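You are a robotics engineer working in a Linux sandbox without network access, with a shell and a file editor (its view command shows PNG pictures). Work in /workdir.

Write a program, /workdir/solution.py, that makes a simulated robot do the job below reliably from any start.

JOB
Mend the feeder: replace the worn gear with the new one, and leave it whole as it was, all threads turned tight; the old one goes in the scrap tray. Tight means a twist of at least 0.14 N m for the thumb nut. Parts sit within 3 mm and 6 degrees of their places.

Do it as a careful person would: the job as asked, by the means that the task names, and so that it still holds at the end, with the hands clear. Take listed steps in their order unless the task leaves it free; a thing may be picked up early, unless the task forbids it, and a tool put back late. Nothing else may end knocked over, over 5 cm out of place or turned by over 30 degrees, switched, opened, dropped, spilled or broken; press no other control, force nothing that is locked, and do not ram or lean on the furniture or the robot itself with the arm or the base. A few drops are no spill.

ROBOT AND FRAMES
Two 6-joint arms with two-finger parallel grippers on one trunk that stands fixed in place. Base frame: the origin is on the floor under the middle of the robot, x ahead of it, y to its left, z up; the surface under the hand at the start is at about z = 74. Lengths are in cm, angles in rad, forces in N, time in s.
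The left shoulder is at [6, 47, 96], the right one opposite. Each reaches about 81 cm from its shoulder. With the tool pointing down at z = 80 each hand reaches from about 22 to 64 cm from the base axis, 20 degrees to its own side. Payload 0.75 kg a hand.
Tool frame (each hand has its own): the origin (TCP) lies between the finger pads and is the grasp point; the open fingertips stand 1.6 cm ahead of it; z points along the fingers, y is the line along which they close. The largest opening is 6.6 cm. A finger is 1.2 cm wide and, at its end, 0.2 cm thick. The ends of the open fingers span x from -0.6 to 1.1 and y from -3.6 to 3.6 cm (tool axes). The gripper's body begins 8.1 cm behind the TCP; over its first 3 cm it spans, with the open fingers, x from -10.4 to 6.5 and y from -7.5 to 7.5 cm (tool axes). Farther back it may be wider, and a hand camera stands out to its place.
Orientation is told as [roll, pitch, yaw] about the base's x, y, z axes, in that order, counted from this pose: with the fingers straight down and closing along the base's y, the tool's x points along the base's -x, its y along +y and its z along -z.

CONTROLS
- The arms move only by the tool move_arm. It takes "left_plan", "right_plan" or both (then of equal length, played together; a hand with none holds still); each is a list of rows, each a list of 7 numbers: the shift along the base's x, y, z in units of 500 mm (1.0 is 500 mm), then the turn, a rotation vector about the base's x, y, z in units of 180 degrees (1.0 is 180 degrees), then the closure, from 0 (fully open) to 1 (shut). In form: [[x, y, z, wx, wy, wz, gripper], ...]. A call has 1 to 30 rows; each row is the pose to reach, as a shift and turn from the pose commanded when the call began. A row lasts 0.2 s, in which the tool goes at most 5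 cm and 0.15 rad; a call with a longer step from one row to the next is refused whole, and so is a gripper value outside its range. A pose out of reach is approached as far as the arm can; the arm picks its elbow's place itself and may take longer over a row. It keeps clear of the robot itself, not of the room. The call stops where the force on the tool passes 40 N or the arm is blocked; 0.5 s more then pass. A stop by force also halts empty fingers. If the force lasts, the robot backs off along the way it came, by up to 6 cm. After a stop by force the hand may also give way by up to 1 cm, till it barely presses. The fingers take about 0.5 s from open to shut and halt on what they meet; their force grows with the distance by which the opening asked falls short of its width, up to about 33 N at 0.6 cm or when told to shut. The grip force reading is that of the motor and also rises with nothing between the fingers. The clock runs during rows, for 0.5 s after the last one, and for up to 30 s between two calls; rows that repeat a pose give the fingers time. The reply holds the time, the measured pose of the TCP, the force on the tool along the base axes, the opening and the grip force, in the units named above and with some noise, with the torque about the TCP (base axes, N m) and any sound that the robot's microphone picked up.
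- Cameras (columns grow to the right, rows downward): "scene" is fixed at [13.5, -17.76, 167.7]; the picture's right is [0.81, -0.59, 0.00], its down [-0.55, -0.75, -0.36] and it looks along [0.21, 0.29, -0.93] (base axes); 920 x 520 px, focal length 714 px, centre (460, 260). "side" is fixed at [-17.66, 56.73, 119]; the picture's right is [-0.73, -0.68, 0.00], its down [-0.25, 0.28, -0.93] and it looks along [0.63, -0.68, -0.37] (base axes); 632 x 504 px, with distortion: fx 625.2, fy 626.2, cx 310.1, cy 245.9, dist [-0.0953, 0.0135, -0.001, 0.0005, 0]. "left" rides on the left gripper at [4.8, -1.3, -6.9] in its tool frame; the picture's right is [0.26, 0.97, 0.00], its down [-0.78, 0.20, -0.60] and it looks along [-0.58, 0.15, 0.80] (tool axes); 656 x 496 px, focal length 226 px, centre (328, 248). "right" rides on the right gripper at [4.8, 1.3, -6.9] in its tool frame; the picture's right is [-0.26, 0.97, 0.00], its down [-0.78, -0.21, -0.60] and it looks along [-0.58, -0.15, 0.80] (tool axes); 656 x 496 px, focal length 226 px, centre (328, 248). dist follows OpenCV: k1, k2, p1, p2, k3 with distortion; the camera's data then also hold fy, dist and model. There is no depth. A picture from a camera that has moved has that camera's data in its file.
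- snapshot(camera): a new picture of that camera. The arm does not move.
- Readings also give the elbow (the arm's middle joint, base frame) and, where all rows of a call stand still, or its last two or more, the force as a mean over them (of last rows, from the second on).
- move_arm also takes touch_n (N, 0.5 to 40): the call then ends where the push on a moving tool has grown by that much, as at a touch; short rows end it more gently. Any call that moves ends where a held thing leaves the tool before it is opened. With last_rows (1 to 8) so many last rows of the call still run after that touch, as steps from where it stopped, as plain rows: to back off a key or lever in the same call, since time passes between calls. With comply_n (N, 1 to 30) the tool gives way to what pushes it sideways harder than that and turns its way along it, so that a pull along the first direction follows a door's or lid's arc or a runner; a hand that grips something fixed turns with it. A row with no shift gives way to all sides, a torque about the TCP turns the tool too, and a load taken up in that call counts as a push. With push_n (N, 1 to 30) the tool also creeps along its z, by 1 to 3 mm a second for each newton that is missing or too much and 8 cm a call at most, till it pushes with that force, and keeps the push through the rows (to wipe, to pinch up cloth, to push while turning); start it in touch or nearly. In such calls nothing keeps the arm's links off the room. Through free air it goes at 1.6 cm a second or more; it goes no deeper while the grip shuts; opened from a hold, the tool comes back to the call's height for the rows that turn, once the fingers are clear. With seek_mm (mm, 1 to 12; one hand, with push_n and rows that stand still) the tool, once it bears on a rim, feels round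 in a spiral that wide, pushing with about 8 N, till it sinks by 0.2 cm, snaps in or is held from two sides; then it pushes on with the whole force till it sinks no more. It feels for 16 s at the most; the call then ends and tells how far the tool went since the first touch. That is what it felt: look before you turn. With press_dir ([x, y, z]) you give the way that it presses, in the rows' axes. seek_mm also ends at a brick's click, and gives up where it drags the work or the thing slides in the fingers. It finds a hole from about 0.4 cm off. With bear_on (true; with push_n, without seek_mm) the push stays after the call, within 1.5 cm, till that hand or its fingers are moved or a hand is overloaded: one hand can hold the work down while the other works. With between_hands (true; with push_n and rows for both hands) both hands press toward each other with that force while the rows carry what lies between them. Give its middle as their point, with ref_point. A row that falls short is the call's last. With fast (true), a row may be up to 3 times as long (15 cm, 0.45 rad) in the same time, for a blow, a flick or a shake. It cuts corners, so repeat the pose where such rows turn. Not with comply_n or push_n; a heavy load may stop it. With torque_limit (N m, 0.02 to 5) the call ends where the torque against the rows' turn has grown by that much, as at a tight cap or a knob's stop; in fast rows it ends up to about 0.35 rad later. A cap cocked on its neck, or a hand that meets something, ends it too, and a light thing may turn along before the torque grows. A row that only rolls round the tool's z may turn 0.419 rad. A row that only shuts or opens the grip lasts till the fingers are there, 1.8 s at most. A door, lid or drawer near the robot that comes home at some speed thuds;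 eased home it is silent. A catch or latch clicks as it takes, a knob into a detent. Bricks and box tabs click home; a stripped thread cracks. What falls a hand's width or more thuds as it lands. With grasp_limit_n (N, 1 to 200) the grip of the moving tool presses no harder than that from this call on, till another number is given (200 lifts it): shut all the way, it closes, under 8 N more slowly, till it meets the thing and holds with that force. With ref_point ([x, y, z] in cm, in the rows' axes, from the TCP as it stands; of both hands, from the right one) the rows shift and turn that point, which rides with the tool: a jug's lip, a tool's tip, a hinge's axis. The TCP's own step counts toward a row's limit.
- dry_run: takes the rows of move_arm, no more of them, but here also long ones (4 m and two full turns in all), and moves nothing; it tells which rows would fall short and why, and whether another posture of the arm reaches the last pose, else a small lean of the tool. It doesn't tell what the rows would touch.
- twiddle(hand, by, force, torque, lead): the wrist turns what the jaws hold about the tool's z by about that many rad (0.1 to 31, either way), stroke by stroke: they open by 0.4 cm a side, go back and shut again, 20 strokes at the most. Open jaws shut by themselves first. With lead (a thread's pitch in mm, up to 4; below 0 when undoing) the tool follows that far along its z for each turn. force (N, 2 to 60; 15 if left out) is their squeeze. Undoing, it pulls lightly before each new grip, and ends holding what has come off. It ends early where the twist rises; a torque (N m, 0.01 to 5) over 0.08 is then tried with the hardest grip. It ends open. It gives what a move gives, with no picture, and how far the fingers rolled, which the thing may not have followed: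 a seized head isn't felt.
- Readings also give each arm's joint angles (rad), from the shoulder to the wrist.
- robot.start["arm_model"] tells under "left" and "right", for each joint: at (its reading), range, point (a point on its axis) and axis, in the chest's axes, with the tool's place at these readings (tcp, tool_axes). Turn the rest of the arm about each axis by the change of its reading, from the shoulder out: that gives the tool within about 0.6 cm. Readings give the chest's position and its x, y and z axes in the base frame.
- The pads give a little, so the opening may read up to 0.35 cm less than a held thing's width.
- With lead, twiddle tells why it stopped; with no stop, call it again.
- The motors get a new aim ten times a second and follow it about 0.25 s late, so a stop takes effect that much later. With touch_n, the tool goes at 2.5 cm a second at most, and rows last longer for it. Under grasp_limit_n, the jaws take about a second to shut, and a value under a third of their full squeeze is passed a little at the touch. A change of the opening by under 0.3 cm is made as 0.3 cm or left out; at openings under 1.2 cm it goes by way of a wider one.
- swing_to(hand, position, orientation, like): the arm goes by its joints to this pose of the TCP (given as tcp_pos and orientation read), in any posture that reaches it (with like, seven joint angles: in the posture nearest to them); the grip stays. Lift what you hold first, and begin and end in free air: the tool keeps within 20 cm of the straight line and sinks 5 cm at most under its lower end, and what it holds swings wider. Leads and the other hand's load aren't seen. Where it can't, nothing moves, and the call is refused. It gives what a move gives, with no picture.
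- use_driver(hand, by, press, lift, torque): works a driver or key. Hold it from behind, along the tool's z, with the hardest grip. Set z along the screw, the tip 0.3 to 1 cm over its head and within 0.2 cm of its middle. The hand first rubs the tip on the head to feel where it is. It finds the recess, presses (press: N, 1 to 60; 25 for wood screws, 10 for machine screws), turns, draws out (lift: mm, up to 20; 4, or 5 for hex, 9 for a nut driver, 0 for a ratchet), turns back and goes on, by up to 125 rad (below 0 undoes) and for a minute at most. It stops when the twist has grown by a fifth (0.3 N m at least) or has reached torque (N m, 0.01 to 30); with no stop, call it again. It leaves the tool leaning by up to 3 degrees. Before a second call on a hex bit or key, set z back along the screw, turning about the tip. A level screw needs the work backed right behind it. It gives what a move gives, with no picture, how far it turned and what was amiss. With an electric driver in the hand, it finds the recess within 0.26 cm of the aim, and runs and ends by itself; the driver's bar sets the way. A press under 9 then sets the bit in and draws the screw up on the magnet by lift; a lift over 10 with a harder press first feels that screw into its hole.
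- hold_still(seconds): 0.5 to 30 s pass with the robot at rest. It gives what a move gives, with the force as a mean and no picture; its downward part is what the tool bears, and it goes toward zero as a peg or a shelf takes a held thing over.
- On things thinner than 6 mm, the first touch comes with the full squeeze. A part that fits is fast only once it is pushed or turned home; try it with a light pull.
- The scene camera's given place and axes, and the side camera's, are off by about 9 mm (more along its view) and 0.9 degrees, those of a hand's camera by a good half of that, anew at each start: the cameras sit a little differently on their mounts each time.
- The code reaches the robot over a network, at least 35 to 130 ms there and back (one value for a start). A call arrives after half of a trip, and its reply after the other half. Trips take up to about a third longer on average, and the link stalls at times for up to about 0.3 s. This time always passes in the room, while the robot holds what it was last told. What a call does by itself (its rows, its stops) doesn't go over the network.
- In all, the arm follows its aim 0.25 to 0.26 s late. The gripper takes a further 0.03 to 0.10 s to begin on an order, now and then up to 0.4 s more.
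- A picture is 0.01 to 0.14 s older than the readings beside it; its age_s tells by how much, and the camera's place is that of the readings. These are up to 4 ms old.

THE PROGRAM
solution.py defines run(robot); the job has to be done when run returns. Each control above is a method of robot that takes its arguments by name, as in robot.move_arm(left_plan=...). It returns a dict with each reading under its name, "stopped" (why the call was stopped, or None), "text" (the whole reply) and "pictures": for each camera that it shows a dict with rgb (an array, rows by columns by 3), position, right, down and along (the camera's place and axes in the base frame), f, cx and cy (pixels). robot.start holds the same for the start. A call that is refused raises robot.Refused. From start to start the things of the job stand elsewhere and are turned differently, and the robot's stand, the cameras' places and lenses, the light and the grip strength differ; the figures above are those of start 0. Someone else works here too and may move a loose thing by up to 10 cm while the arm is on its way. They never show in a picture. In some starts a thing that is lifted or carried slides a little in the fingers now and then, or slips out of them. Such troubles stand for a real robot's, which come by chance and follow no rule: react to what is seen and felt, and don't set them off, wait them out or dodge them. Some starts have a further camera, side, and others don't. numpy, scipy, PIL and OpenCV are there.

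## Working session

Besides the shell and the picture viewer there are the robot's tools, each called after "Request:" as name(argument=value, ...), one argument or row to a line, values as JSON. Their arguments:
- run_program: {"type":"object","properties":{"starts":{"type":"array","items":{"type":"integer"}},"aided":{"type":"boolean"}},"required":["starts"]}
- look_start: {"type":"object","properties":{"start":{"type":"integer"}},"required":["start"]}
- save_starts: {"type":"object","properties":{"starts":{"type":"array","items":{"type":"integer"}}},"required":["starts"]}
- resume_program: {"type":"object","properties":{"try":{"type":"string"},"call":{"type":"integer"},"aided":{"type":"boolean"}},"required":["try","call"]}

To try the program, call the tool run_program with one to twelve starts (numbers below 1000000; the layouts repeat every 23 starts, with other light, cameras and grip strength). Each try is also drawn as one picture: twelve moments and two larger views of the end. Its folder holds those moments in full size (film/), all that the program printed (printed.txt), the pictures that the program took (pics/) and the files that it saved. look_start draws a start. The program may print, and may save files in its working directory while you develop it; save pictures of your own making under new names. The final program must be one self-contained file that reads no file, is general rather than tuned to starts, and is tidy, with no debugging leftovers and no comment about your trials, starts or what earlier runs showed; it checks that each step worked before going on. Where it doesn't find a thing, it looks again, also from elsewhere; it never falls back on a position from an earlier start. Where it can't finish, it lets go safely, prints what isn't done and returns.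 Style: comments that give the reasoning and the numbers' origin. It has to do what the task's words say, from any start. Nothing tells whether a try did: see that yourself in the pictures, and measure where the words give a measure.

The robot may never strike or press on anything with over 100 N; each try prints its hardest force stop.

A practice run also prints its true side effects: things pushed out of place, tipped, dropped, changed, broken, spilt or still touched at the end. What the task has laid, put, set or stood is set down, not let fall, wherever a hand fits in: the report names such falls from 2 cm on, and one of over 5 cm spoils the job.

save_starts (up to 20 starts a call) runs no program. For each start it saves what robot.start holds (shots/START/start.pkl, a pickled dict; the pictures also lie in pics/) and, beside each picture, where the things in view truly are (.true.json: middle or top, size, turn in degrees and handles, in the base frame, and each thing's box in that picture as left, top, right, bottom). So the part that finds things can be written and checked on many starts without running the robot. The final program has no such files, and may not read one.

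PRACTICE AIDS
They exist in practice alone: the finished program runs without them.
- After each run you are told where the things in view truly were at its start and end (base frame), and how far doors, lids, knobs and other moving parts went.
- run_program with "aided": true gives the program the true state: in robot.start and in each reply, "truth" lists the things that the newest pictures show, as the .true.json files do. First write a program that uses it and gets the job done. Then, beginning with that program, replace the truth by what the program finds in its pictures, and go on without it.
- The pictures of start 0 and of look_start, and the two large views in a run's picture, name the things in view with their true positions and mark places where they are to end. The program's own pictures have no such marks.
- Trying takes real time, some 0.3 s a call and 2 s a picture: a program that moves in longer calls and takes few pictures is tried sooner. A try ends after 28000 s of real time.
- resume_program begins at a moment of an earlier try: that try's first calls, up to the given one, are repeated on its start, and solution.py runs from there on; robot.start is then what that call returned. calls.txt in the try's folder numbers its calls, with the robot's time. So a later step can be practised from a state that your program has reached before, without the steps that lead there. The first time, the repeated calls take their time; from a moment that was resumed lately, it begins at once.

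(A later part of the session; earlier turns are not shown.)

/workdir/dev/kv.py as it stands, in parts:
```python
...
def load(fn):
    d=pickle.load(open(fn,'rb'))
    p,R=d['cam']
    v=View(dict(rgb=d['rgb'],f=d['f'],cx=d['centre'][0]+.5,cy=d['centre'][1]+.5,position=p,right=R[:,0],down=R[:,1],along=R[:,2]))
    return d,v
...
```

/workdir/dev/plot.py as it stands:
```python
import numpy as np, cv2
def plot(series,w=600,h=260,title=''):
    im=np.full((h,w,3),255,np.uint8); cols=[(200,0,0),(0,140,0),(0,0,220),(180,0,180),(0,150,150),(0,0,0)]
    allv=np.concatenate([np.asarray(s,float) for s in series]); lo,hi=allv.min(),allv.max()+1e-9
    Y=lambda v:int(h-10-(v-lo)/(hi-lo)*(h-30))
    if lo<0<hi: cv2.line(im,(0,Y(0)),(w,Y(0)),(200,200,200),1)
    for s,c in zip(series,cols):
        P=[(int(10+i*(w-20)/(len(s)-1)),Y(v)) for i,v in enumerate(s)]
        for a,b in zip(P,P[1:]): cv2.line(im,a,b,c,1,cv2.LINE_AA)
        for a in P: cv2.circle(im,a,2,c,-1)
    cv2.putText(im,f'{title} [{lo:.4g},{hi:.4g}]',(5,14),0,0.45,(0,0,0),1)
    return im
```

```bash
cd /workdir; grep -v '^fixed' runs/008_start6/printed.txt | sed -e 's/  */ /g' | cut -c1-200 | head -130
```

```text
fingers left 0.84 1.00 96 [ 0.51 0.43 0.17 0. -0. -0. ]
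fingers left 0.90 1.00 77 [ 0.03 0.01 -0.05 0. -0. -0. ]
place 0.01
 dn11.40 t 21.90 p [ 0.25 -0.12 11.75] lean [ 0.36 -0.26] F [ 9.6 -8.1 -0.1] T [0.05 0.12 0.01] w 4.40 0.00 lead [ -1.75 -40.02 19.22 -5.12 -19.01 1.3 ] []
 dn11.40 t 22.80 p [ 0.01 0.04 11.1 ] lean [ 0.07 -0.12] F [ 7.6 -7.2 -1.3] T [-0.01 -0.1 -0.01] w 4.40 0.10 lead [ -1.93 -40.44 9.52 1.58 -6.68 1.21] []
 dn10.75 t 23.60 p [-0.13 0.03 10.75] lean [-0.24 -0.33] F [-1.9 0.9 1.4] T [ 0. -0.07 0.06] w 4.40 0.10 lead [-1.56 -7.31 -1.59 -3.27 -3.49 0.99] []
 dn10.40 t 24.40 p [-0.18 0.04 10.23] lean [-0.6 0. ] F [-7.8 7.1 1.5] T [-0.01 0.1 0.09] w 4.40 0.00 lead [-2.01 -9.24 -8.67 -9.94 -8.81 2.26] []
 dn10.15 t 25.20 p [ 0.1 0.08 10.11] lean [0.08 0.11] F [-9.3 8. 0.9] T [ 0.04 0.11 -0.05] w 4.40 0.00 lead [ -1.47 -10.71 -7.52 -4.65 -8.7 2.94] []
trim 0.02
shut t 28.30 p [ 0.01 -0.01 10.07] lean [-0.44 -0.2 ] F [-3.08 2.7 2.06] T [ 0.17 -0.02 0.06] w 3.07 33.00 lead [ -0.4 -13.94 -2.92 -5.03 -7.56 4.16] []
 pull t 29.20 p [ 0.01 -0.01 10.07] lean [-0.45 -0.2 ] F [-2.6 2.4 -1.8] T [ 0.05 -0.16 0.03] w 3.07 33.10 lead [ -0.4 -17.3 -6.82 -5.03 -0.48 4.2 ] []
 pull t 30.10 p [ 0.01 -0.02 10.07] lean [-0.5 -0.2] F [-3.8 2.2 -4.6] T [ 0.06 -0.28 0.07] w 3.07 33.10 lead [ -0.3 -21.2 -9.7 -5.69 5.67 4.55] []
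 pull t 30.90 p [ 0.01 -0.02 10.07] lean [-0.5 -0.2] F [-4.7 3. -7.8] T [-0.04 -0.43 0.04] w 3.07 33.10 lead [ -0.3 -24.17 -14.31 -5.69 13.25 4.6 ] []
 pull t 31.70 p [ 0.01 -0.02 10.07] lean [-0.51 -0.19] F [ -5.7 3.7 -11.8] T [-0.13 -0.46 0.04] w 3.07 33.20 lead [ -0.3 -27.28 -18.66 -5.7 20.48 4.63] []
 pull t 32.50 p [ 0. -0.02 10.07] lean [-0.62 -0.19] F [ -5.7 4.6 -13.9] T [-0.21 -0.47 0.05] w 3.07 32.50 lead [ 0.04 -31.1 -21.73 -6.98 25.89 5.2 ] []
 pull t 33.30 p [-0. -0.02 10.07] lean [-0.71 -0.09] F [ -5.2 4.1 -17.1] T [-0.21 -0.43 0.03] w 3.07 33.40 lead [ -0.05 -35.67 -23.03 -6.72 29.51 4.97] []
 pull t 34.00 p [-0.01 0.03 10.69] lean [-1. 0.11] F [ 3.4 -2.7 -5.6] T [-0.14 -0.17 0.04] w 3.07 33.30 lead [ 0.77 -35.41 -12.84 -7.37 12.9 5.49] ['heard: pop']
 true wheel (array([0. , 0. , 9.9]), -90.0, 0)
 up t 34.90 p [ 0.14 0.03 11.31] lean [-0.03 -0.41] F [11.6 -9.3 -1.9] T [-0.02 0.11 -0.09] w 3.07 33.10 lead [ 9.19 -42.22 10.12 -11.54 -12.02 13.35] []
 up t 35.80 p [-0.31 -0.03 11.5 ] lean [0.08 0.36] F [ 6.2 -6.6 -2.9] T [-0.06 -0.03 -0.1 ] w 3.07 33.20 lead [ 3.12 -39.75 -0.27 -4.79 -4.63 6.76] []
 up t 36.50 p [-0.17 0.18 11.82] lean [-0.42 0.19] F [ 1. -0.8 -3.5] T [ 0.06 -0.01 0.08] w 3.07 33.10 lead [ -2.25 -39.35 -10.45 -4.58 -7.94 -5.51] []
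 up t 37.30 p [ 0.05 0.03 12.26] lean [-0.09 -0.12] F [-0.4 -0.4 -4.6] T [-0.06 -0.07 0.06] w 3.07 33.40 lead [ -1.81 -42.82 -4.3 -2.94 -10.69 -4.77] []
 true wheel (array([ 0. , 0.1, 11.4]), -90.0, 1)
 dn2.72 t 48.20 p [-10.01 -2.93 2.66] lean [0.3 0.49] F [ 0.6 -1.9 1.8] T [ 0.14 0.03 -0.04] w 3.07 33.40 lead [ 5.03 -10.61 6.77 -9.73 -7.43 4.72] []
 dn2.31 t 49.00 p [-10.03 -2.9 2.29] lean [0.12 0.47] F [-0.1 -0.4 2.4] T [0.09 0.01 0.05] w 3.07 33.40 lead [ -4.39 -10.45 7.32 -1.33 -12.21 -0.92] []
 dn1.94 t 49.80 p [-10.01 -2.99 2. ] lean [ 0.06 -0.23] F [-0.7 -0.2 2.1] T [-0.02 -0.03 -0.1 ] w 3.07 32.70 lead [-3.81 -6.48 1.96 -3.4 -5.45 11.02] []
 dn1.70 t 50.60 p [-10.1 -2.86 1.66] lean [-0.38 0.27] F [-5.6 7.8 2.1] T [-0.08 -0.07 -0.05] w 3.07 33.20 lead [-3.35 -6.9 -9.69 -9.12 -6.12 11.4 ] []
 true wheel (array([-10.1, -2.8, 0.8]), -90.0, 0)
 true wheel (array([-10.1, -2.8, 0.8]), -90.0, 0)
place 0.04
 dn10.61 t 65.90 p [ 0.01 -3.27 10.49] lean [-0.12 0.04] F [ 11.8 -11.1 -1.4] T [0.11 0.02 0.02] w 3.19 0.00 lead [ 1.14 -42.03 8. -6.4 -10.71 3.61] []
 dn10.14 t 66.70 p [ 0.04 -3.31 10.37] lean [-0.05 -0.09] F [ 11.3 -11.5 -1. ] T [ 0.1 0.05 -0.07] w 3.19 0.10 lead [ 1.28 -42.6 15.39 -0.81 -17.3 6.77] []
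 dn10.02 t 67.50 p [-0.05 -3.23 9.84] lean [-0.06 -0.13] F [ 12. -13.1 -1.5] T [0.08 0.02 0.09] w 3.19 0.20 lead [ 1.24 -38.96 -0.06 -0.42 -3.97 -2.91] []
trim 0.10
shut t 73.70 p [-0.02 -3.18 10.09] lean [-0.06 0.02] F [-1.28 1.02 -1. ] T [ 0. -0.12 0.03] w 2.08 33.00 lead [ 1.64 -39.5 9.02 -0.81 -17.28 1.26] []
 r t 74.50 p [-0.02 -3.17 10.09] lean [-0.06 0.02] F [ 0.5 -0.1 0.1] T [ 0.12 0.06 -0.19] w 2.08 32.80 lead [ 1.77 -39.05 8.13 -0.8 -16.81 9.38] []
 r t 75.30 p [-0.01 -3.18 10.1 ] lean [0.01 0.01] F [ 0.2 -0.6 0.2] T [ 0.1 0.03 -0.26] w 2.08 33.20 lead [ 1.53 -38.05 6.25 -0.13 -15. 8.19] []
 r t 76.10 p [-0.01 -3.18 10.1 ] lean [0.01 0. ] F [ 0.8 -1.1 0.1] T [ 0.08 0.12 -0.17] w 2.08 33.00 lead [ 1.56 -38.05 6.25 -0.23 -14.99 15.17] []
 r t 76.90 p [-0.01 -3.17 10.1 ] lean [-0. -0.02] F [ 1.4 -0.7 -0.1] T [ 0.05 0.14 -0.22] w 2.08 32.80 lead [ 1.71 -37.79 5.75 -0.63 -14.59 16.35] []
 r t 77.70 p [-0.02 -3.17 10.09] lean [-0. 0.05] F [0.7 0.1 0.1] T [ 0.07 0.11 -0.21] w 2.08 33.00 lead [ 1.42 -38.66 7.4 0.18 -16.18 14.94] []
 r t 78.50 p [-0.02 -3.17 10.09] lean [-0.02 0.02] F [ 1.2 -0.4 -0.5] T [ 0.04 0.16 -0.28] w 2.08 33.20 lead [ 1.61 -38.65 7.38 -0.36 -16.15 14.18] []
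 r t 79.30 p [-0.02 -3.17 10.09] lean [-0.05 0. ] F [ 0.7 -1.7 1.1] T [ 0.07 0.1 -0.21] w 2.08 33.20 lead [ 1.8 -38.63 7.34 -0.91 -16.12 13.48] []
 r t 80.10 p [-0.02 -3.17 10.09] lean [-0.06 -0.01] F [ 1. -0.7 -0.2] T [ 0.04 0.16 -0.22] w 2.08 33.10 lead [ 1.9 -38.62 7.31 -1.2 -16.09 15.42] []
 r t 80.90 p [-0.02 -3.17 10.09] lean [-0.08 -0.03] F [ 0.3 0.1 -0.3] T [ 0.04 0.09 -0.21] w 2.08 32.60 lead [ 2.09 -38.6 7.27 -1.73 -16.05 14.65] []
 r t 81.70 p [-0.01 -3.17 10.1 ] lean [-0.01 -0.04] F [ 1.8 -0.2 0.4] T [ 0.06 0.15 -0.24] w 2.08 33.70 lead [ 1.88 -37.64 5.47 -1.12 -14.32 11.55] []
 r t 82.50 p [-0.03 -3.17 10.09] lean [-0.03 0.02] F [ 2.2 -0.8 0.4] T [ 0.13 0.2 -0.23] w 2.08 32.90 lead [ 1.51 -38.3 6.69 -0.42 -15.85 10.14] []
 r t 83.30 p [-0.03 -3.17 10.09] lean [-0.04 0. ] F [ 2.9 -1.7 0.5] T [ 0.15 0.17 -0.21] w 2.08 32.70 lead [ 1.66 -38.28 6.66 -0.87 -15.82 10.27] []
rolled t 85.50 p [-0.06 -3.32 10.15] lean [ 0.53 -0.31] F [ 7.3 -7.7 -0.3] T [ 0.11 0.34 -0.08] w 2.08 32.90 lead [ -1.23 -28.28 -10.92 1.11 3.86 9.54] []
 true nut (array([ 0. , -3.3, 8.7]), 82.0, 0)
 test t 86.60 p [-0.06 -3.33 10.15] lean [ 0.57 -0.29] F [ 2.5 -2.6 -5.4] T [-0.2 0.09 -0.11] w 2.08 32.20 lead [ -1.67 -31.07 -18.95 2. 14.87 0.99] []
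 test t 87.40 p [-0.06 -3.33 10.15] lean [ 0.54 -0.23] F [ -1.9 1.2 -11.3] T [-0.29 -0.1 -0.07] w 2.08 33.20 lead [ -1.76 -34.71 -25.38 2.26 23.77 0.86] []
open t 89.40 p [ 0.05 -3.32 10.52] lean [ 0.64 -0.07] F [-5.58 5.23 -2.36] T [-0.12 -0.04 -0.01] w 3.19 0.10 lead [ -1.42 -31.9 8.48 5.5 -13.63 2.64] []
placed t 97.30 p [-0.03 -3.29 9.95] lean [-0.25 0.05] F [-11.5 10.6 -0.3] T [ 0.02 -0.13 0.07] w 3.19 0.00 lead [ -0.32 -21.89 8.58 -7.1 -18.76 3.2 ] []
shut t 98.50 p [ 0.03 -3.3 9.94] lean [-0.21 0.14] F [-11.78 10.88 0.12] T [-0.15 -0.23 0.08] w 2.08 32.80 lead [ -0.24 -25.53 15.28 -5.56 -22.32 3.06] []
rolled t 100.80 p [ 0.03 -3.24 9.93] lean [0.14 0.36] F [-3.9 2.5 3.5] T [-0.04 0.17 -0.1 ] w 2.08 33.20 lead [ -1.6 -20.06 4.4 0.29 -14.3 10.29] []
 true nut (array([ 0. , -3.3, 8.8]), -113.0, 0)
 test t 101.60 p [ 0.03 -3.25 9.93] lean [0.12 0.34] F [-3.2 2.8 0.3] T [-0.15 -0.16 -0.14] w 2.05 32.80 lead [ -1.58 -23.6 -2.17 -0.14 -4.3 3.34] []
 test t 102.40 p [ 0.03 -3.25 9.93] lean [0.06 0.37] F [-7. 6.8 -5.2] T [-0.18 -0.2 -0.11] w 2.05 32.90 lead [ -1.43 -27.59 -7.89 -0.56 4.42 3.49] []
 test t 103.20 p [ 0.03 -3.26 9.94] lean [0.09 0.46] F [-10.5 10.2 -10.7] T [-0.2 -0.2 -0.12] w 2.05 32.90 lead [ -2.11 -31.38 -13.66 1.03 13.18 2.61] []
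open t 105.20 p [ 0.12 -3.28 9.77] lean [0.57 0.2 ] F [ 3.31 -3.07 1.65] T [-0.06 -0.03 0.02] w 3.25 0.10 lead [ -2.05 -17.92 -5.17 3.64 0.44 -2.37] []
placed t 112.40 p [-0.01 -3.26 10. ] lean [-0.14 0.03] F [ 3.9 -3.9 -3.4] T [0.06 0.11 0.03] w 3.25 0.10 lead [ -2.12 -44.3 0.56 -4.24 -15.17 -0.03] []
shut t 113.60 p [ 0. -3.28 10.02] lean [-0.14 0.03] F [-1.65 0.73 -2.31] T [-0.07 -0.15 0.06] w 2.05 32.70 lead [ -2.26 -45.42 3.41 -4.21 -16.88 -0.3 ] []
rolled t 115.80 p [-0.01 -3.29 10.06] lean [0.31 0.13] F [-0.5 1. 0.5] T [-0.16 0.2 -0.1 ] w 2.05 32.60 lead [ -4.39 -38.46 -8.9 1.32 -6.32 10.28] []
 true nut (array([ 0. , -3.3, 8.8]), 53.0, 0)
 test t 116.70 p [-0.01 -3.3 10.06] lean [0.38 0.16] F [-6.7 5.5 -4.4] T [-0.18 0.01 -0.03] w 2.05 33.20 lead [ -4.95 -40.56 -18.23 2.55 5.69 0.51] []
 test t 117.50 p [ 0. -3.29 10.06] lean [0.4 0.27] F [ -9.6 10. -10.7] T [-0.26 -0.02 -0.1 ] w 2.05 33.60 lead [ -5.29 -43.83 -25.34 4.23 15.05 -0.03] []
open t 119.90 p [-0.1 -3.28 10.08] lean [0.2 0.3] F [-8.49 8.54 -1.16] T [-0.04 -0.12 0.01] w 3.25 0.10 lead [ -5.7 -38.06 -8.81 2.23 -10.19 -2.21] []
placed t 129.40 p [ 0.1 -3.38 10.36] lean [-0.09 -0.4 ] F [ 2.2 -1.9 -1.4] T [0.06 0.06 0.03] w 3.25 0.10 lead [ 0.92 -45.35 12.72 -10.22 -18.71 4.13] []
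shut t 130.60 p [ 0.02 -3.41 10.37] lean [-0.16 -0.4 ] F [ 6.56 -7.33 -0.43] T [0.19 0.26 0.05] w 2.05 33.30 lead [ -0.15 -43.96 10.32 -11.05 -18.48 3.18] []
rolled t 132.80 p [ 0.05 -3.12 10.42] lean [0.41 0.26] F [-9.4 10. 0.3] T [-0.18 -0.07 -0.07] w 2.05 33.20 lead [ -0.99 -32.23 -10.74 3.01 -9.08 10.88] []
 true nut (array([ 0. , -3.3, 8.8]), -139.0, 0)
 test t 133.80 p [ 0.04 -3.11 10.42] lean [0.3 0.28] F [-8.3 8.2 -3.9] T [-0.14 -0.06 -0.1 ] w 2.05 32.50 lead [ -0.6 -35.52 -17.85 1.91 -0.3 5.38] []
 test t 134.60 p [ 0.05 -3.12 10.43] lean [0.15 0.55] F [-13.5 12.8 -9. ] T [-0.14 -0.06 -0.09] w 2.05 33.10 lead [ -1.28 -44.95 -12.55 3.48 -1.31 5.39] []
 test t 135.40 p [ 0.05 -3.11 10.43] lean [0.11 0.56] F [ -9.3 10.3 -10.9] T [-0.17 -0.05 -0.07] w 2.05 33.20 lead [ -1.01 -47.06 -21.89 3.06 9.42 5.65] []
open t 137.90 p [ 0.05 -3.12 10.44] lean [0.42 0.35] F [-4.47 4.51 -0.97] T [ 0.01 0.12 -0.01] w 3.25 0.10 lead [ -1.46 -33.3 -8.02 4.36 -11.72 3.21] []
placed t 144.20 p [ 0. -3.32 10.13] lean [-0.34 0.04] F [-1.5 0.6 -3.3] T [-0.04 -0.08 0.06] w 3.25 0.00 lead [ -0.4 -52.43 11.36 -9.37 -20.37 -1.81] []
shut t 145.40 p [ 0. -3.32 10.25] lean [-0.26 -0.06] F [ 8.54 -8.98 -0.94] T [0.24 0.22 0.07] w 2.08 33.10 lead [ -0.31 -48.73 8.32 -9.63 -18.8 -1.62] []
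rolled t 147.60 p [ 0.01 -3.2 10.26] lean [0.15 0.39] F [ 6.5 -5.6 -0.5] T [-0.02 0.22 -0.09] w 2.08 33.20 lead [ -2.06 -43.37 -1.75 -0.15 -13.55 13.85] []
 true nut (array([ 0. , -3.3, 8.9]), 27.0, 0)
 test t 148.50 p [ 0. -3.21 10.26] lean [0.16 0.37] F [ 6.9 -6.6 -4.9] T [-0.06 0.13 -0.08] w 2.08 33.30 lead [ -2.16 -44.6 -12.77 -0.2 -0.9 5.68] []
 test t 149.30 p [ 0.01 -3.22 10.27] lean [0.16 0.37] F [ 0.2 -1.4 -10.3] T [-0.1 -0.04 -0.07] w 2.08 33.10 lead [ -2.16 -47.25 -20.69 -0.2 9.63 5.65] []
open t 151.70 p [-0.07 -3.21 10.32] lean [-0.06 0.43] F [-9.4 8.8 -1.55] T [-0.05 -0.11 0.01] w 3.19 0.00 lead [ -2.34 -43.11 -0.36 -2.16 -18.18 3.73] []
placed t 159.80 p [ 0.04 -3.3 9.73] lean [-0.35 -0.07] F [-1.6 1.6 0.8] T [0.13 0. 0.05] w 3.19 0.10 lead [ -0.09 -21.65 7.85 -5.94 -16.53 0.86] []
shut t 160.90 p [ 0.01 -3.46 9.71] lean [-0.25 -0.25] F [-6.54 5.35 0.38] T [-0.14 -0.07 0.05] w 2.05 33.10 lead [ -2.1 -23.21 10.36 -7.03 -14.05 0.14] []
rolled t 163.20 p [ 0.07 -3.09 9.73] lean [0.08 0.41] F [-6.3 6.4 4.6] T [-0.26 -0.04 -0.09] w 2.05 33.50 lead [ -0.65 -13.57 -7.86 4.11 -8.33 12.26] []
 true nut (array([ 0. , -3.3, 8.9]), -165.0, 0)
 test t 164.00 p [ 0.07 -3.1 9.74] lean [0.06 0.4 ] F [-10.2 9.6 -2. ] T [-0.13 -0.13 -0.14] w 2.05 33.70 lead [ -0.62 -17.16 -14. 3.67 1.22 5.36] []
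 test t 164.80 p [ 0.06 -3.09 9.74] lean [0.01 0.5 ] F [-4.2 4.7 -5.2] T [-0.17 -0.02 -0.11] w 2.05 33.40 lead [ -0.91 -21.18 -19.73 4.49 9.11 4.81] []
 test t 165.60 p [ 0.07 -3.11 9.74] lean [-0.11 0.56] F [-11. 10.3 -10.5] T [-0.21 -0.2 -0.11] w 2.05 33.50 lead [ -0.74 -27.76 -20.12 3.64 13.88 5.06] []
open t 167.60 p [ 0.18 -3.15 9.74] lean [0.34 0.41] F [-4.08 4.28 1.59] T [ 0.01 0.08 -0.08] w 3.25 0.00 lead [ -1.08 -16.61 -1.46 7.37 -8.49 -0.57] []
placed t 176.60 p [-0.01 -3.3 9.97] lean [0.4 0.66] F [0.4 1. 0.5] T [-0.01 -0.13 -0.03] w 3.25 0.00 lead [ 5.02 -22.14 6.04 -2.46 -8.13 1.17] []
shut t 177.80 p [-0. -3.29 9.97] lean [0.38 0.68] F [-3.5 4.22 0.17] T [-0.02 -0.18 -0.03] w 2.05 32.90 lead [ 5.14 -22.46 6.66 -2.45 -8.92 1.28] []
rolled t 180.00 p [-0.02 -3.21 9.99] lean [0.64 0.89] F [0.8 0.6 0.5] T [ 0.01 0.33 -0.09] w 2.05 33.30 lead [ 4.23 -16.39 -4.45 2.17 -2.28 12.93] []
 true nut (array([ 0. , -3.3, 9. ]), 1.0, 0)
 test t 180.90 p [-0.01 -3.22 9.99] lean [0.63 0.93] F [-5.1 6.2 -2.8] T [-0.18 -0.01 -0.07] w 2.05 33.30 lead [ 4.07 -20.85 -9.26 2.61 6.41 5.48] []
 test t 181.80 p [-0.01 -3.23 10. ] lean [0.61 0.95] F [-8.5 9.4 -9. ] T [-0.28 -0.16 -0.11] w 2.05 33.20 lead [ 3.94 -24.65 -14.98 2.62 15.38 5.24] []
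 test t 182.50 p [-0.02 -3.23 10.01] lean [0.46 1.1 ] F [ -8.8 9.7 -12.5] T [-0.27 -0.17 -0.09] w 2.05 32.60 lead [ 3.96 -31.45 -15.06 2.56 18.55 5.08] []
open t 184.50 p [-0.12 -3.32 9.98] lean [0.59 1.16] F [-0.02 0.81 0.54] T [-0.07 0.05 -0.12] w 3.25 0.10 lead [ 0.74 -22.1 6.11 4.92 -11.06 1.96] []
placed t 194.20 p [-0.03 -3.3 9.68] lean [-0. 0.13] F [-3.5 4.3 -2.2] T [-0.03 0.03 0.03] w 3.25 0.20 lead [ 4.58 -40.18 11.8 -6.66 -23.9 0.8 ] []
shut t 195.60 p [ 0.01 -3.36 9.8 ] lean [ 0.05 -0.09] F [-0.82 0.71 -0.48] T [ 0.01 -0.03 0.11] w 2.08 33.60 lead [ 4.92 -39.78 14.87 -8.74 -23.98 2.39] []
rolled t 197.80 p [ 0.04 -3.14 9.82] lean [0.68 0.44] F [-2.8 2.5 0. ] T [-0.09 0.19 -0.07] w 2.08 33.10 lead [ 3.52 -28.76 -5.82 4.41 -12.08 8.54] []
 true nut (array([ 0. , -3.3, 9. ]), 167.0, 0)
 test t 198.70 p [ 0.03 -3.14 9.83] lean [0.68 0.48] F [-1.5 3.8 -4.6] T [-0.14 0.12 -0.08] w 2.08 33.00 lead [ 3.18 -31.44 -13.76 5.02 -1.86 2.95] []
 test t 199.50 p [ 0.03 -3.15 9.83] lean [0.67 0.48] F [-5.9 7.2 -9.6] T [-0.16 -0.02 -0.08] w 2.08 33.10 lead [ 3.12 -34.65 -20.99 4.85 8.36 0.97] []
open t 201.50 p [ 0.18 -3.35 9.82] lean [ 1.3 -0.01] F [ 6.32 -5.49 -1.2 ] T [ 0.13 0.04 -0.09] w 3.19 0.00 lead [ 1.9 -27.79 -7.91 6.41 2.27 -0.12] []
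placed t 210.40 p [-0.04 -3.27 10.18] lean [-0.6 0.14] F [-1.8 1.8 0.3] T [-0.15 0. 0.04] w 3.19 0.00 lead [ -1.41 -19.99 5.41 -6.16 -8.86 -0.64] []
shut t 211.80 p [ 0.02 -3.08 10.18] lean [-0.72 0.45] F [-4.23 3.7 1.17] T [ 0.18 -0.12 0.11] w 2.05 33.00 lead [ 0.9 -21.33 7.77 -3.74 -15.22 -0.76] []
rolled t 214.00 p [-0.03 -3.43 10.19] lean [-0.01 0.12] F [ 0. -0.6 1.5] T [ 0.05 0.28 -0.08] w 2.05 32.80 lead [ -5.42 -17.17 0.34 -0.35 1.95 10.32] []
 true nut (array([ 0. , -3.3, 9. ]), -26.0, 0)
 test t 214.90 p [-0.03 -3.42 10.18] lean [0.01 0.2 ] F [ 2. -2.7 -1.6] T [-0.19 0.1 -0.09] w 2.05 33.50 lead [ -5.67 -20.47 -7.04 0.74 11.88 0.95] []
 test t 215.70 p [-0.03 -3.43 10.18] lean [0. 0.21] F [-1.8 0.5 -6.7] T [-0.28 -0.08 -0.05] w 2.05 32.70 lead [ -5.81 -23.67 -14.26 0.77 22.1 0.72] []
 test t 216.50 p [-0.03 -3.44 10.19] lean [-0.01 0.21] F [ -4.2 2.7 -11.9] T [-0.36 -0.23 -0.07] w 2.05 33.40 lead [ -5.81 -26.18 -22.45 0.77 32.57 0.74] []
open t 218.50 p [-0.07 -3.36 10.19] lean [-0.06 0.4 ] F [ 1.65 -1.69 1.23] T [-0.1 -0.06 -0.13] w 3.25 0.00 lead [ -6.03 -17.38 0.58 2.49 -2.08 0.2 ] []
placed t 227.30 p [-0.08 -3.32 10.68] lean [0.05 0.03] F [ 1.6 -1.1 -1.9] T [ 0.07 0.08 -0.03] w 3.25 0.00 lead [ 4.76 -39.16 1.45 -10.09 -15.77 3.85] []
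shut t 228.50 p [-0.01 -3.29 10.69] lean [0.3 0.18] F [ 2.98 -2.38 -0.58] T [ 0.09 0.15 -0.05] w 2.01 33.00 lead [ 4.28 -39.28 2.07 -5.2 -15.02 2.87] []
rolled t 230.70 p [-0.01 -3.26 10.73] lean [0.86 0.39] F [-3. 2.4 0.1] T [ 0.04 0.29 -0.08] w 2.05 33.20 lead [ 1.66 -31.57 -11.7 3.15 -3.73 10.5 ] []
 true nut (array([ 0. , -3.3, 9.1]), 140.0, 0)
 test t 231.60 p [-0.01 -3.27 10.73] lean [0.89 0.43] F [-6.1 7.2 -6.7] T [-0.12 0. -0.11] w 2.05 32.70 lead [ 1.2 -34.14 -20.14 4.08 7.26 3.83] []
 test t 232.40 p [-0.02 -3.27 10.73] lean [0.8 0.45] F [ -9.7 11. -10.8] T [-0.09 -0.06 -0.1 ] w 2.05 33.10 lead [ 1.41 -37.01 -27.7 3.16 16.3 3.06] []
open t 234.40 p [ 0.1 -3.38 10.71] lean [1.2 0.13] F [ 3.86 -3.65 -2.21] T [ 0.09 0.06 -0.03] w 3.25 0.10 lead [ 1.18 -32.45 -10.41 4.07 3.29 2.03] []
placed t 239.50 p [ 0.01 -3.27 10.24] lean [-0.45 0.16] F [-11.8 10. 0. ] T [ 0. -0.15 0.11] w 3.25 0.00 lead [ -1.64 -22.04 8.23 -3.41 -17.87 1.99] []
shut t 240.70 p [ 0.02 -3.28 10.25] lean [-0.56 0.15] F [-12.31 11.33 -0.28] T [-0.02 -0.26 0.05] w 2.08 32.60 lead [ -1.16 -24.44 13.15 -4.79 -21.63 0.62] []
rolled t 242.90 p [ 0.01 -3.29 10.28] lean [0.02 0.25] F [-11.4 11.9 0. ] T [-0.14 -0.16 -0.12] w 2.08 33.70 lead [ -3.97 -15.82 -2.6 2.3 -7.55 14.37] []
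 true nut (array([ 0. , -3.3, 9.1]), -54.0, 0)
 test t 243.80 p [ 0.01 -3.29 10.28] lean [-0.18 0.36] F [-12.1 11.3 -2.4] T [-0.17 -0.22 -0.11] w 2.08 32.60 lead [ -3.56 -23.29 -1.68 1.16 -4.77 9.79] []
 test t 244.60 p [ 0.01 -3.3 10.28] lean [-0.21 0.5 ] F [-11.7 10.7 -8. ] T [-0.2 -0.28 -0.12] w 2.08 33.30 lead [ -4.18 -29.03 -3.71 2.54 0.81 9.99] []
 test t 245.40 p [ 0.01 -3.3 10.28] lean [-0.33 0.55] F [-10.7 10.7 -11.4] T [-0.17 -0.26 -0.07] w 2.08 33.20 lead [ -3.89 -34.05 -7.46 1.71 7.49 10.33] []
open t 247.20 p [ 0.09 -3.28 9.98] lean [0.2 0.29] F [ 7.17 -6.78 1.9 ] T [ 0.03 0.13 -0.07] w 3.16 0.00 lead [ -3.7 -18.9 -6.62 5.05 1.27 6.3 ] []
placed t 252.10 p [ 0.01 -3.3 10.45] lean [-0.17 -0.3 ] F [ 13.4 -12.6 -1.4] T [0.13 0.01 0.03] w 3.16 0.10 lead [ 0.54 -43.25 8.99 -3.19 -12.27 -2.54] []
shut t 253.30 p [ 0. -3.31 10.46] lean [-0.15 -0.38] F [ 10.25 -10.34 -0.7 ] T [ 0.07 0.06 -0.01] w 2.05 33.20 lead [ 0.56 -41.75 6.49 -3.96 -9.98 -2.36] []
```

```bash
cd /workdir && grep -v '^fixed' runs/008_start6/printed.txt | sed -e 's/  */ /g' | cut -c1-200 | sed -n 130,230p; cat > dev/t8.py <<'EOF'
import sys,pickle; sys.path.insert(0,'dev')
from plot import *
np.set_printoptions(precision=3,suppress=True,linewidth=200)
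R=pickle.load(open(sys.argv[1],'rb')); R=[r for r in R if r['side']==R[-1]['side']]
tau=np.array([-(r['J'][:3].T@r['F']/100+r['J'][3:].T@r['T']) for r in R]); lead=np.array([r['command']-r['q'] for r in R]); dq=np.array([r['q']-r['q0'] for r in R]); Q=np.array([r['q'] for r in R])
ims=[]
for j in range(6):
    row=[]
    for X,Y,n in ((lead[:,j]*1000,tau[:,j],'tau/lead'),(np.clip(dq[:,j],-.02,.02)*1000,lead[:,j]*1000,'lead/dq'),(np.clip(dq[:,j],-.02,.02)*1000,tau[:,j],'tau/dq')):
        im=np.full((240,480,3),255,np.uint8); xl,xh=np.percentile(X,[0.5,99.5]); yl,yh=np.percentile(Y,[0.5,99.5])
        P=lambda x,y:(int(10+(x-xl)/(xh-xl)*460),int(230-(y-yl)/(yh-yl)*210))
        cv2.line(im,P(0,yl),P(0,yh),(200,200,200)); cv2.line(im,P(xl,0),P(xh,0),(200,200,200))
        for i,(x,y) in enumerate(zip(X,Y)): cv2.circle(im,P(x,y),2,(200,0,0) if dq[i,j]>.002 else (0,0,220) if dq[i,j]<-.002 else (0,0,0),-1)
        cv2.putText(im,f'j{j} {n} x[{xl:.1f},{xh:.1f}] y[{yl:.2f},{yh:.2f}]',(5,12),0,0.45,(0,0,0),1); row.append(im)
    ims.append(np.hstack(row))
cv2.imwrite('v/m.png',np.vstack(ims)[...,::-1])
print(Q[60])
EOF
python3 dev/t8.py runs/008_start6/rec.pkl
```

```text
shut t 253.30 p [ 0. -3.31 10.46] lean [-0.15 -0.38] F [ 10.25 -10.34 -0.7 ] T [ 0.07 0.06 -0.01] w 2.05 33.20 lead [ 0.56 -41.75 6.49 -3.96 -9.98 -2.36] []
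rolled t 255.80 p [ 0.04 -3.19 10.49] lean [0.34 0. ] F [-7.5 7.4 -1.7] T [-0.06 -0.14 -0.11] w 2.05 33.30 lead [ -0.89 -35.31 -4.89 5.72 -2.64 13.27] []
 true nut (array([ 0. , -3.3, 9.1]), 111.0, 0)
 test t 256.70 p [ 0.03 -3.2 10.5 ] lean [0.37 0.04] F [-8.5 8.6 -6.5] T [-0.1 -0.18 -0.09] w 2.05 32.90 lead [ -1.31 -37.31 -14.09 6.55 8.44 5.85] []
 test t 257.50 p [ 0.03 -3.19 10.5 ] lean [0.29 0.11] F [-8.9 9.8 -9.8] T [-0.15 -0.17 -0.02] w 2.05 32.80 lead [ -1.29 -41.41 -19.65 6.52 16.27 5.88] []
open t 259.50 p [ 0.02 -3.2 10.53] lean [ 0.31 -0.01] F [-1.84 2.05 -2.92] T [ 0. -0.13 -0.09] w 3.25 0.10 lead [ -1.07 -34.88 -4.37 5.16 -3.81 3.1 ] []
placed t 269.20 p [-0.1 -3.38 10.75] lean [-0.63 -0.12] F [ 2. -3.6 -1.2] T [-0.01 -0.14 0.06] w 3.25 0.00 lead [ -0.65 -43.3 15.04 -7.48 -15.48 1. ] []
shut t 270.40 p [ 0.02 -3.33 10.74] lean [-0.43 -0.24] F [ 7.32 -8.23 -0.46] T [ 0.12 -0.02 0.08] w 2.05 32.50 lead [ 1.1 -41.65 11.7 -6.44 -9.86 0.96] []
rolled t 272.60 p [ 0.03 -3.14 10.79] lean [0.27 0.17] F [ 9.2 -7.8 0.4] T [-0.05 0.05 -0.07] w 2.05 33.00 lead [ -0.69 -27.37 -14.4 6. 6.74 8.23] []
 true nut (array([ 0. , -3.3, 9.2]), -81.0, 0)
 test t 273.60 p [-0.01 -3.13 10.78] lean [0.21 0.32] F [ 4.9 -4.9 -0.9] T [-0.14 -0.05 -0.1 ] w 2.05 33.50 lead [ -1.63 -30.81 -21.61 7.27 14.75 1.12] []
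 test t 274.40 p [-0. -3.13 10.98] lean [0.15 0.45] F [ 1.9 -1.3 -4.8] T [-0.21 -0.13 -0.03] w 2.05 33.00 lead [ -1.78 -34.22 -21.48 8.04 15.72 0.91] []
 test t 275.10 p [-0.15 -3.01 11.23] lean [-0.22 0.86] F [ 0.9 0.1 -3.9] T [-0.11 -0.05 -0.04] w 2.05 32.50 lead [ -2.35 -33.95 -27.11 8.69 11.47 0.14] []
 up t 276.20 p [-0.16 -2.99 11.58] lean [0.34 0.22] F [ 13.8 -11.8 -1.2] T [0.06 0.06 0.06] w 2.05 32.50 lead [ -2.68 -44.08 7.43 1.13 -8.06 0.93] []
 up t 277.10 p [-0.18 -3.02 11.85] lean [0.37 0.18] F [ 8.1 -7.4 -3.2] T [ 0.04 0.02 -0.07] w 2.05 32.80 lead [ -4.62 -41.33 -8.06 6.08 2.76 -0.5 ] []
 up t 277.90 p [-0.22 -2.95 12.25] lean [0.2 0.31] F [ 0.3 -0.2 -3.7] T [-0.02 -0.06 -0.1 ] w 2.05 33.10 lead [ -6. -38.46 -16.99 9.05 6.81 0.02] []
 true nut (array([-0.3, -3. , 10.6]), -81.0, 0)
 dn2.71 t 291.70 p [-9.06 3.04 2.73] lean [0.2 0.11] F [-5. 5.7 1.1] T [ 0.06 -0.01 -0.13] w 2.05 33.10 lead [ 4.29 -9.18 -9.84 -7.09 -8.13 17.03] []
 dn2.38 t 292.50 p [-8.9 2.92 2.4 ] lean [0.29 0.3 ] F [-5.6 6.4 2.3] T [ 0.06 0.09 -0.02] w 2.05 33.10 lead [ 3.46 -12.33 -2.76 -4.66 -16.39 12.08] []
 dn2.28 t 293.30 p [-8.6 2.89 2.36] lean [ 0.44 -0.36] F [0.6 0.1 2. ] T [-0.04 -0.08 -0.14] w 2.05 33.10 lead [ -1.76 -13.87 11.44 -2.56 -13.57 7.76] []
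 dn2.28 t 294.10 p [-8.76 3.01 2.33] lean [ 0.17 -0.42] F [ 6.5 -5.6 -0.1] T [ 0. -0.09 0.05] w 2.05 32.90 lead [ 11.08 -24.77 12.27 -6.29 -1.78 2.67] []
 true nut (array([-8.8, 3.1, 0.7]), 113.0, 0)
 true nut (array([-8.8, 3.1, 0.7]), 113.0, 0)
place 0.02
 dn10.25 t 312.40 p [ 0.18 -0.08 10.44] lean [ 0.59 -0.27] F [-3.1 3.2 1.2] T [-0.09 -0.02 0.11] w 4.74 0.10 lead [ 6.08 -18.24 19.4 -6.9 -18.55 -1.87] []
 dn10.09 t 313.30 p [ 0.04 -0.07 10.15] lean [ 0.19 -0.24] F [ 2.2 -0.7 2.5] T [0.15 0.02 0.08] w 4.74 0.10 lead [ 6.08 -16.16 17.58 -4.97 -12.77 0.96] []
 dn9.80 t 314.10 p [-0.09 0.04 9.66] lean [-0.28 0.17] F [-1.3 1.3 2.4] T [-0.01 0.13 0.11] w 4.74 0.10 lead [ 6.05 -18.61 17.73 -9.05 -17.99 0.69] []
 dn9.31 t 315.00 p [-0.01 -0. 9.09] lean [-0.01 0.11] F [ 1.7 -2.7 2.5] T [0.03 0.09 0.07] w 4.74 0.10 lead [ 5.58 -21.57 17.17 -8.28 -15.84 1.78] []
 dn8.92 t 315.80 p [-0.05 0.03 8.84] lean [0.13 0.06] F [ 4. -3.7 1.3] T [ 0.02 0.12 -0.02] w 4.74 0.10 lead [ 5.27 -18.3 9.93 -7.89 -11.12 12.01] []
trim 0.03
shut t 320.40 p [-0.04 -0.02 8.79] lean [ 0.17 -0.08] F [-0.46 1.1 1.93] T [-0.24 -0.05 -0.03] w 3.32 32.70 lead [ 5.45 -19.34 9.92 -8.49 -11.83 5.57] []
 up t 321.40 p [-0.04 -0.03 8.85] lean [ 0.03 -0.03] F [-4.9 5.6 -1.5] T [-0.15 -0.11 0.03] w 3.32 32.90 lead [ 5.09 -21.21 1.63 -5.28 -1.97 4.03] []
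 up t 322.20 p [-0.07 -0.04 9.21] lean [-0.25 0.12] F [ 3.5 -3.8 -4.4] T [ 0. -0.07 0.11] w 3.32 33.90 lead [ 6.67 -43.78 4.72 -6.01 -9.29 4.21] []
 up t 323.00 p [ 0.03 -0.02 9.65] lean [0.05 0.2 ] F [ 4. -4.3 -4.1] T [-0.14 -0.03 0.07] w 3.32 33.30 lead [ 6.53 -45.15 7.92 -6.12 -12.3 3.93] []
 up t 323.80 p [-0.04 -0.02 9.95] lean [0.05 0.2 ] F [ 3.2 -3.6 -3.9] T [-0.12 -0.08 0.06] w 3.32 33.10 lead [ 5.68 -45.88 5.11 -1.57 -10.46 3.14] []
 up t 324.60 p [-0.04 -0.02 10.23] lean [0.15 0.19] F [ 3.2 -1.7 -6.5] T [-0.03 -0.1 -0.01] w 3.32 33.00 lead [ 5.27 -45.51 0.37 0.23 -6.39 2.54] []
 up t 325.40 p [-0.09 0.01 10.67] lean [-0.08 0.17] F [ 0.8 -1. -4.8] T [-0.08 -0.09 -0.05] w 3.32 32.80 lead [ 6.16 -43.38 -2.55 -1.16 -8.7 3.93] []
 up t 326.30 p [-0.05 -0.04 11.05] lean [-0.12 0.27] F [ 0.4 -0.2 -3.7] T [ 0.02 -0.12 -0.06] w 3.32 33.30 lead [ 5.67 -46.57 1.91 0.45 -14.63 3.2 ] []
 up t 327.10 p [-0.05 -0.08 11.42] lean [-0.09 0.28] F [ 0.2 -0.8 -5.3] T [-0.03 -0.11 -0.03] w 3.32 33.30 lead [ 4.94 -50.5 7.49 -0.6 -20.33 2.41] []
 up t 327.90 p [ 0.07 -0.15 12.06] lean [ 0.33 -0.16] F [ 3. -3. -3.6] T [-0.02 -0.1 -0.04] w 3.32 33.00 lead [ 5.8 -48.2 10.57 -3.48 -17.73 2.7 ] []
 true cover (array([ 0. , -0.1, 10.9]), -90.0, 0)
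 dn2.17 t 336.90 p [-0.04 12.18 2.31] lean [0.1 0.25] F [-1.5 1.9 1.2] T [0. 0.1 0.01] w 3.32 32.50 lead [ 7.55 -7.24 -1.39 -7.38 -8.61 7.4 ] []
 dn1.96 t 337.70 p [-0.03 12.04 1.82] lean [0.21 0.15] F [-3.9 3.1 2.4] T [ 0.08 0.05 -0.12] w 3.32 33.40 lead [ 6.29 -7.98 -5.76 -0.23 -9.37 9.27] []
 dn1.67 t 338.60 p [-0.11 12.03 1.6 ] lean [-0.14 0.07] F [-6.6 4.6 2.6] T [ 0.04 -0.14 0.07] w 3.32 33.00 lead [ 6.9 -7.7 -7.78 -4.97 -5.54 10.15] []
 true cover (array([-0.1, 12. , 0.4]), -90.0, 0)
 true cover (array([-0.1, 11.9, 0.4]), -90.0, 0)
place 0.09
 dn8.62 t 363.50 p [0.11 0.17 8.71] lean [0.08 0.14] F [-6.3 4.4 1.2] T [ 0.01 0.11 -0.01] w 3.01 0.00 lead [ 0.06 -15.95 5.15 -3.38 -16.6 2.45] []
 dn8.36 t 364.30 p [ 0.18 -0.15 8.63] lean [ 0.57 -0.63] F [ 1. -1.4 2.5] T [0.11 0.07 0.05] w 3.01 0.00 lead [ 8.08 -9.81 2.73 -3.99 -5.39 2.14] []
 dn8.28 t 365.20 p [-0.01 -0.05 8.14] lean [ 0.07 -0.1 ] F [-1.1 1.7 2.6] T [-0.07 0. 0.04] w 3.01 0.10 lead [ 7.51 -11.2 2.47 -6.21 -2.08 1.29] []
 dn7.79 t 366.00 p [-0.14 0.06 7.71] lean [-0.42 0.33] F [-3.9 3.9 0.3] T [0.03 0.12 0.1 ] w 3.01 0.10 lead [ 7.45 -13.88 6.34 -8.45 -15.79 1.87] []
trim 0.03
shut t 369.10 p [ 0.02 -0.07 7.57] lean [0.07 0.07] F [-1.72 1.72 2.87] T [0.02 0.18 0.08] w 1.49 33.10 lead [ 6.63 -15.96 5.55 -9.12 -13.9 3.59] []
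 up t 370.00 p [ 0.03 -0.09 7.64] lean [-0.02 0.16] F [-4.1 3.7 -4.6] T [-0.03 -0.08 0.1 ] w 1.49 33.30 lead [ 6.34 -38.06 -11.24 -5.72 -9.05 5.07] []
 up t 370.80 p [ 0.05 -0.07 7.85] lean [-0.23 0.28] F [-0.7 1.1 -4.6] T [-0.02 -0.09 0.05] w 1.49 33.00 lead [ 7.15 -45.83 -3.37 -5.94 -15.86 5.92] []
 up t 371.60 p [ 0.04 -0.07 8.13] lean [0.07 0.06] F [10.9 -9. -2.6] T [0.11 0.09 0.03] w 1.49 33.40 lead [ 7.6 -46.59 6.53 -4.18 -13.58 5.67] []
 up t 372.60 p [ 0.03 -0.07 8.53] lean [0.08 0.05] F [-0.1 1.9 -5.4] T [-0.06 -0.06 -0.08] w 1.49 32.90 lead [ 7.48 -45.31 -7.8 -3.25 -10.63 5.57] []
 up t 373.40 p [ 0.05 -0.07 8.88] lean [0.06 0.07] F [ 0.7 1. -5. ] T [-0.04 -0.07 -0.1 ] w 1.49 32.80 lead [ 7.6 -45.72 -9.22 -2.9 -9.02 5.69] []
 up t 374.20 p [ 0.04 -0.09 9.3 ] lean [-0.01 0.15] F [-0.7 1.1 -5.8] T [-0.01 -0.04 -0.07] w 1.49 32.80 lead [ 7.24 -47.34 -5.51 -1.84 -13.09 5.22] []
 up t 375.00 p [ 0.06 -0.07 9.69] lean [-0.04 0.18] F [ 0. 1.2 -6.4] T [-0.03 -0.07 -0.07] w 1.49 32.70 lead [ 7.62 -49.84 -1.78 -1.98 -16.93 5.58] []
 up t 375.80 p [ 0.04 -0.1 10.16] lean [0.06 0.06] F [ 1. -0.5 -5.7] T [-0.03 -0.04 -0.08] w 1.49 32.90 lead [ 7.22 -48.88 -1.95 -0.98 -16.81 5.37] []
 up t 376.60 p [ 0.06 -0.09 10.66] lean [0.07 0.06] F [-0.1 1.7 -5.9] T [-0.07 -0.07 -0.09] w 1.49 32.90 lead [ 7.59 -48.22 -0.84 -1.33 -18.72 5.72] []
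 up t 377.40 p [ 0.05 -0.07 10.93] lean [-0.03 0.17] F [ 0.3 1.8 -5.8] T [-0.04 -0.08 -0.11] w 1.49 32.70 lead [ 7.63 -51.3 -0.22 0.09 -18.09 5.63] []
 up t 378.20 p [ 0.04 -0.05 11.46] lean [ 0.06 -0.12] F [10.6 -7.9 -2.9] T [0.23 0.17 0. ] w 1.49 32.90 lead [ 8.8 -46.45 -5.27 -1.81 -15.7 5.5 ] []
 up t 379.20 p [ 0.1 -0.2 12.13] lean [ 0.44 -0.73] F [ 0.9 0.3 -4.8] T [ 0.02 -0.02 -0.06] w 1.49 33.00 lead [ 8.81 -36.89 -15.84 -3.27 -1.53 4.53] []
 up t 380.00 p [ 0.14 -0.2 12.86] lean [ 0.17 -0.43] F [-10.6 9.4 -1. ] T [-0.13 0. 0.08] w 1.49 33.80 lead [ 8.87 -11.43 -9.45 -8.54 -4.97 4.15] []
 true worn (array([ 0.1, -0.2, 11.3]), -90.0, 1)
 dn3.49 t 390.20 p [-14.86 -0.96 3.62] lean [-0.12 -0.06] F [ 0.7 -0.6 1.9] T [0.03 0.09 0.06] w 1.49 33.10 lead [ 8.32 -6.73 7.17 -11.45 -11.34 9.84] []
 dn3.27 t 391.00 p [-15.03 -0.92 3.2 ] lean [-0.11 0.16] F [ 1.3 -0.3 2.2] T [0.06 0.11 0.02] w 1.49 33.20 lead [ 8.82 -7.55 6.41 -11.45 -12.98 9.57] []
 dn2.85 t 391.80 p [-14.98 -1. 2.85] lean [0.19 0.04] F [ 0.6 -0.9 2.6] T [ 0.05 0.13 -0.02] w 1.49 33.00 lead [ 7.77 -7.03 5.86 -7.43 -11.67 11.58] []
 dn2.60 t 392.60 p [-15.01 -1.03 2.61] lean [0.19 0.04] F [0.4 0.5 5.5] T [ 0.04 0.13 -0.03] w 1.49 33.20 lead [ 7.01 -6.77 6.3 -5.13 -11.91 10.83] []
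 true worn (array([-15., -1., 1.]), -90.0, 0)
 true worn (array([-15., -1., 1.]), -90.0, 0)
[ 0.771  0.957  0.761  0.006  1.479 -0.847]
```

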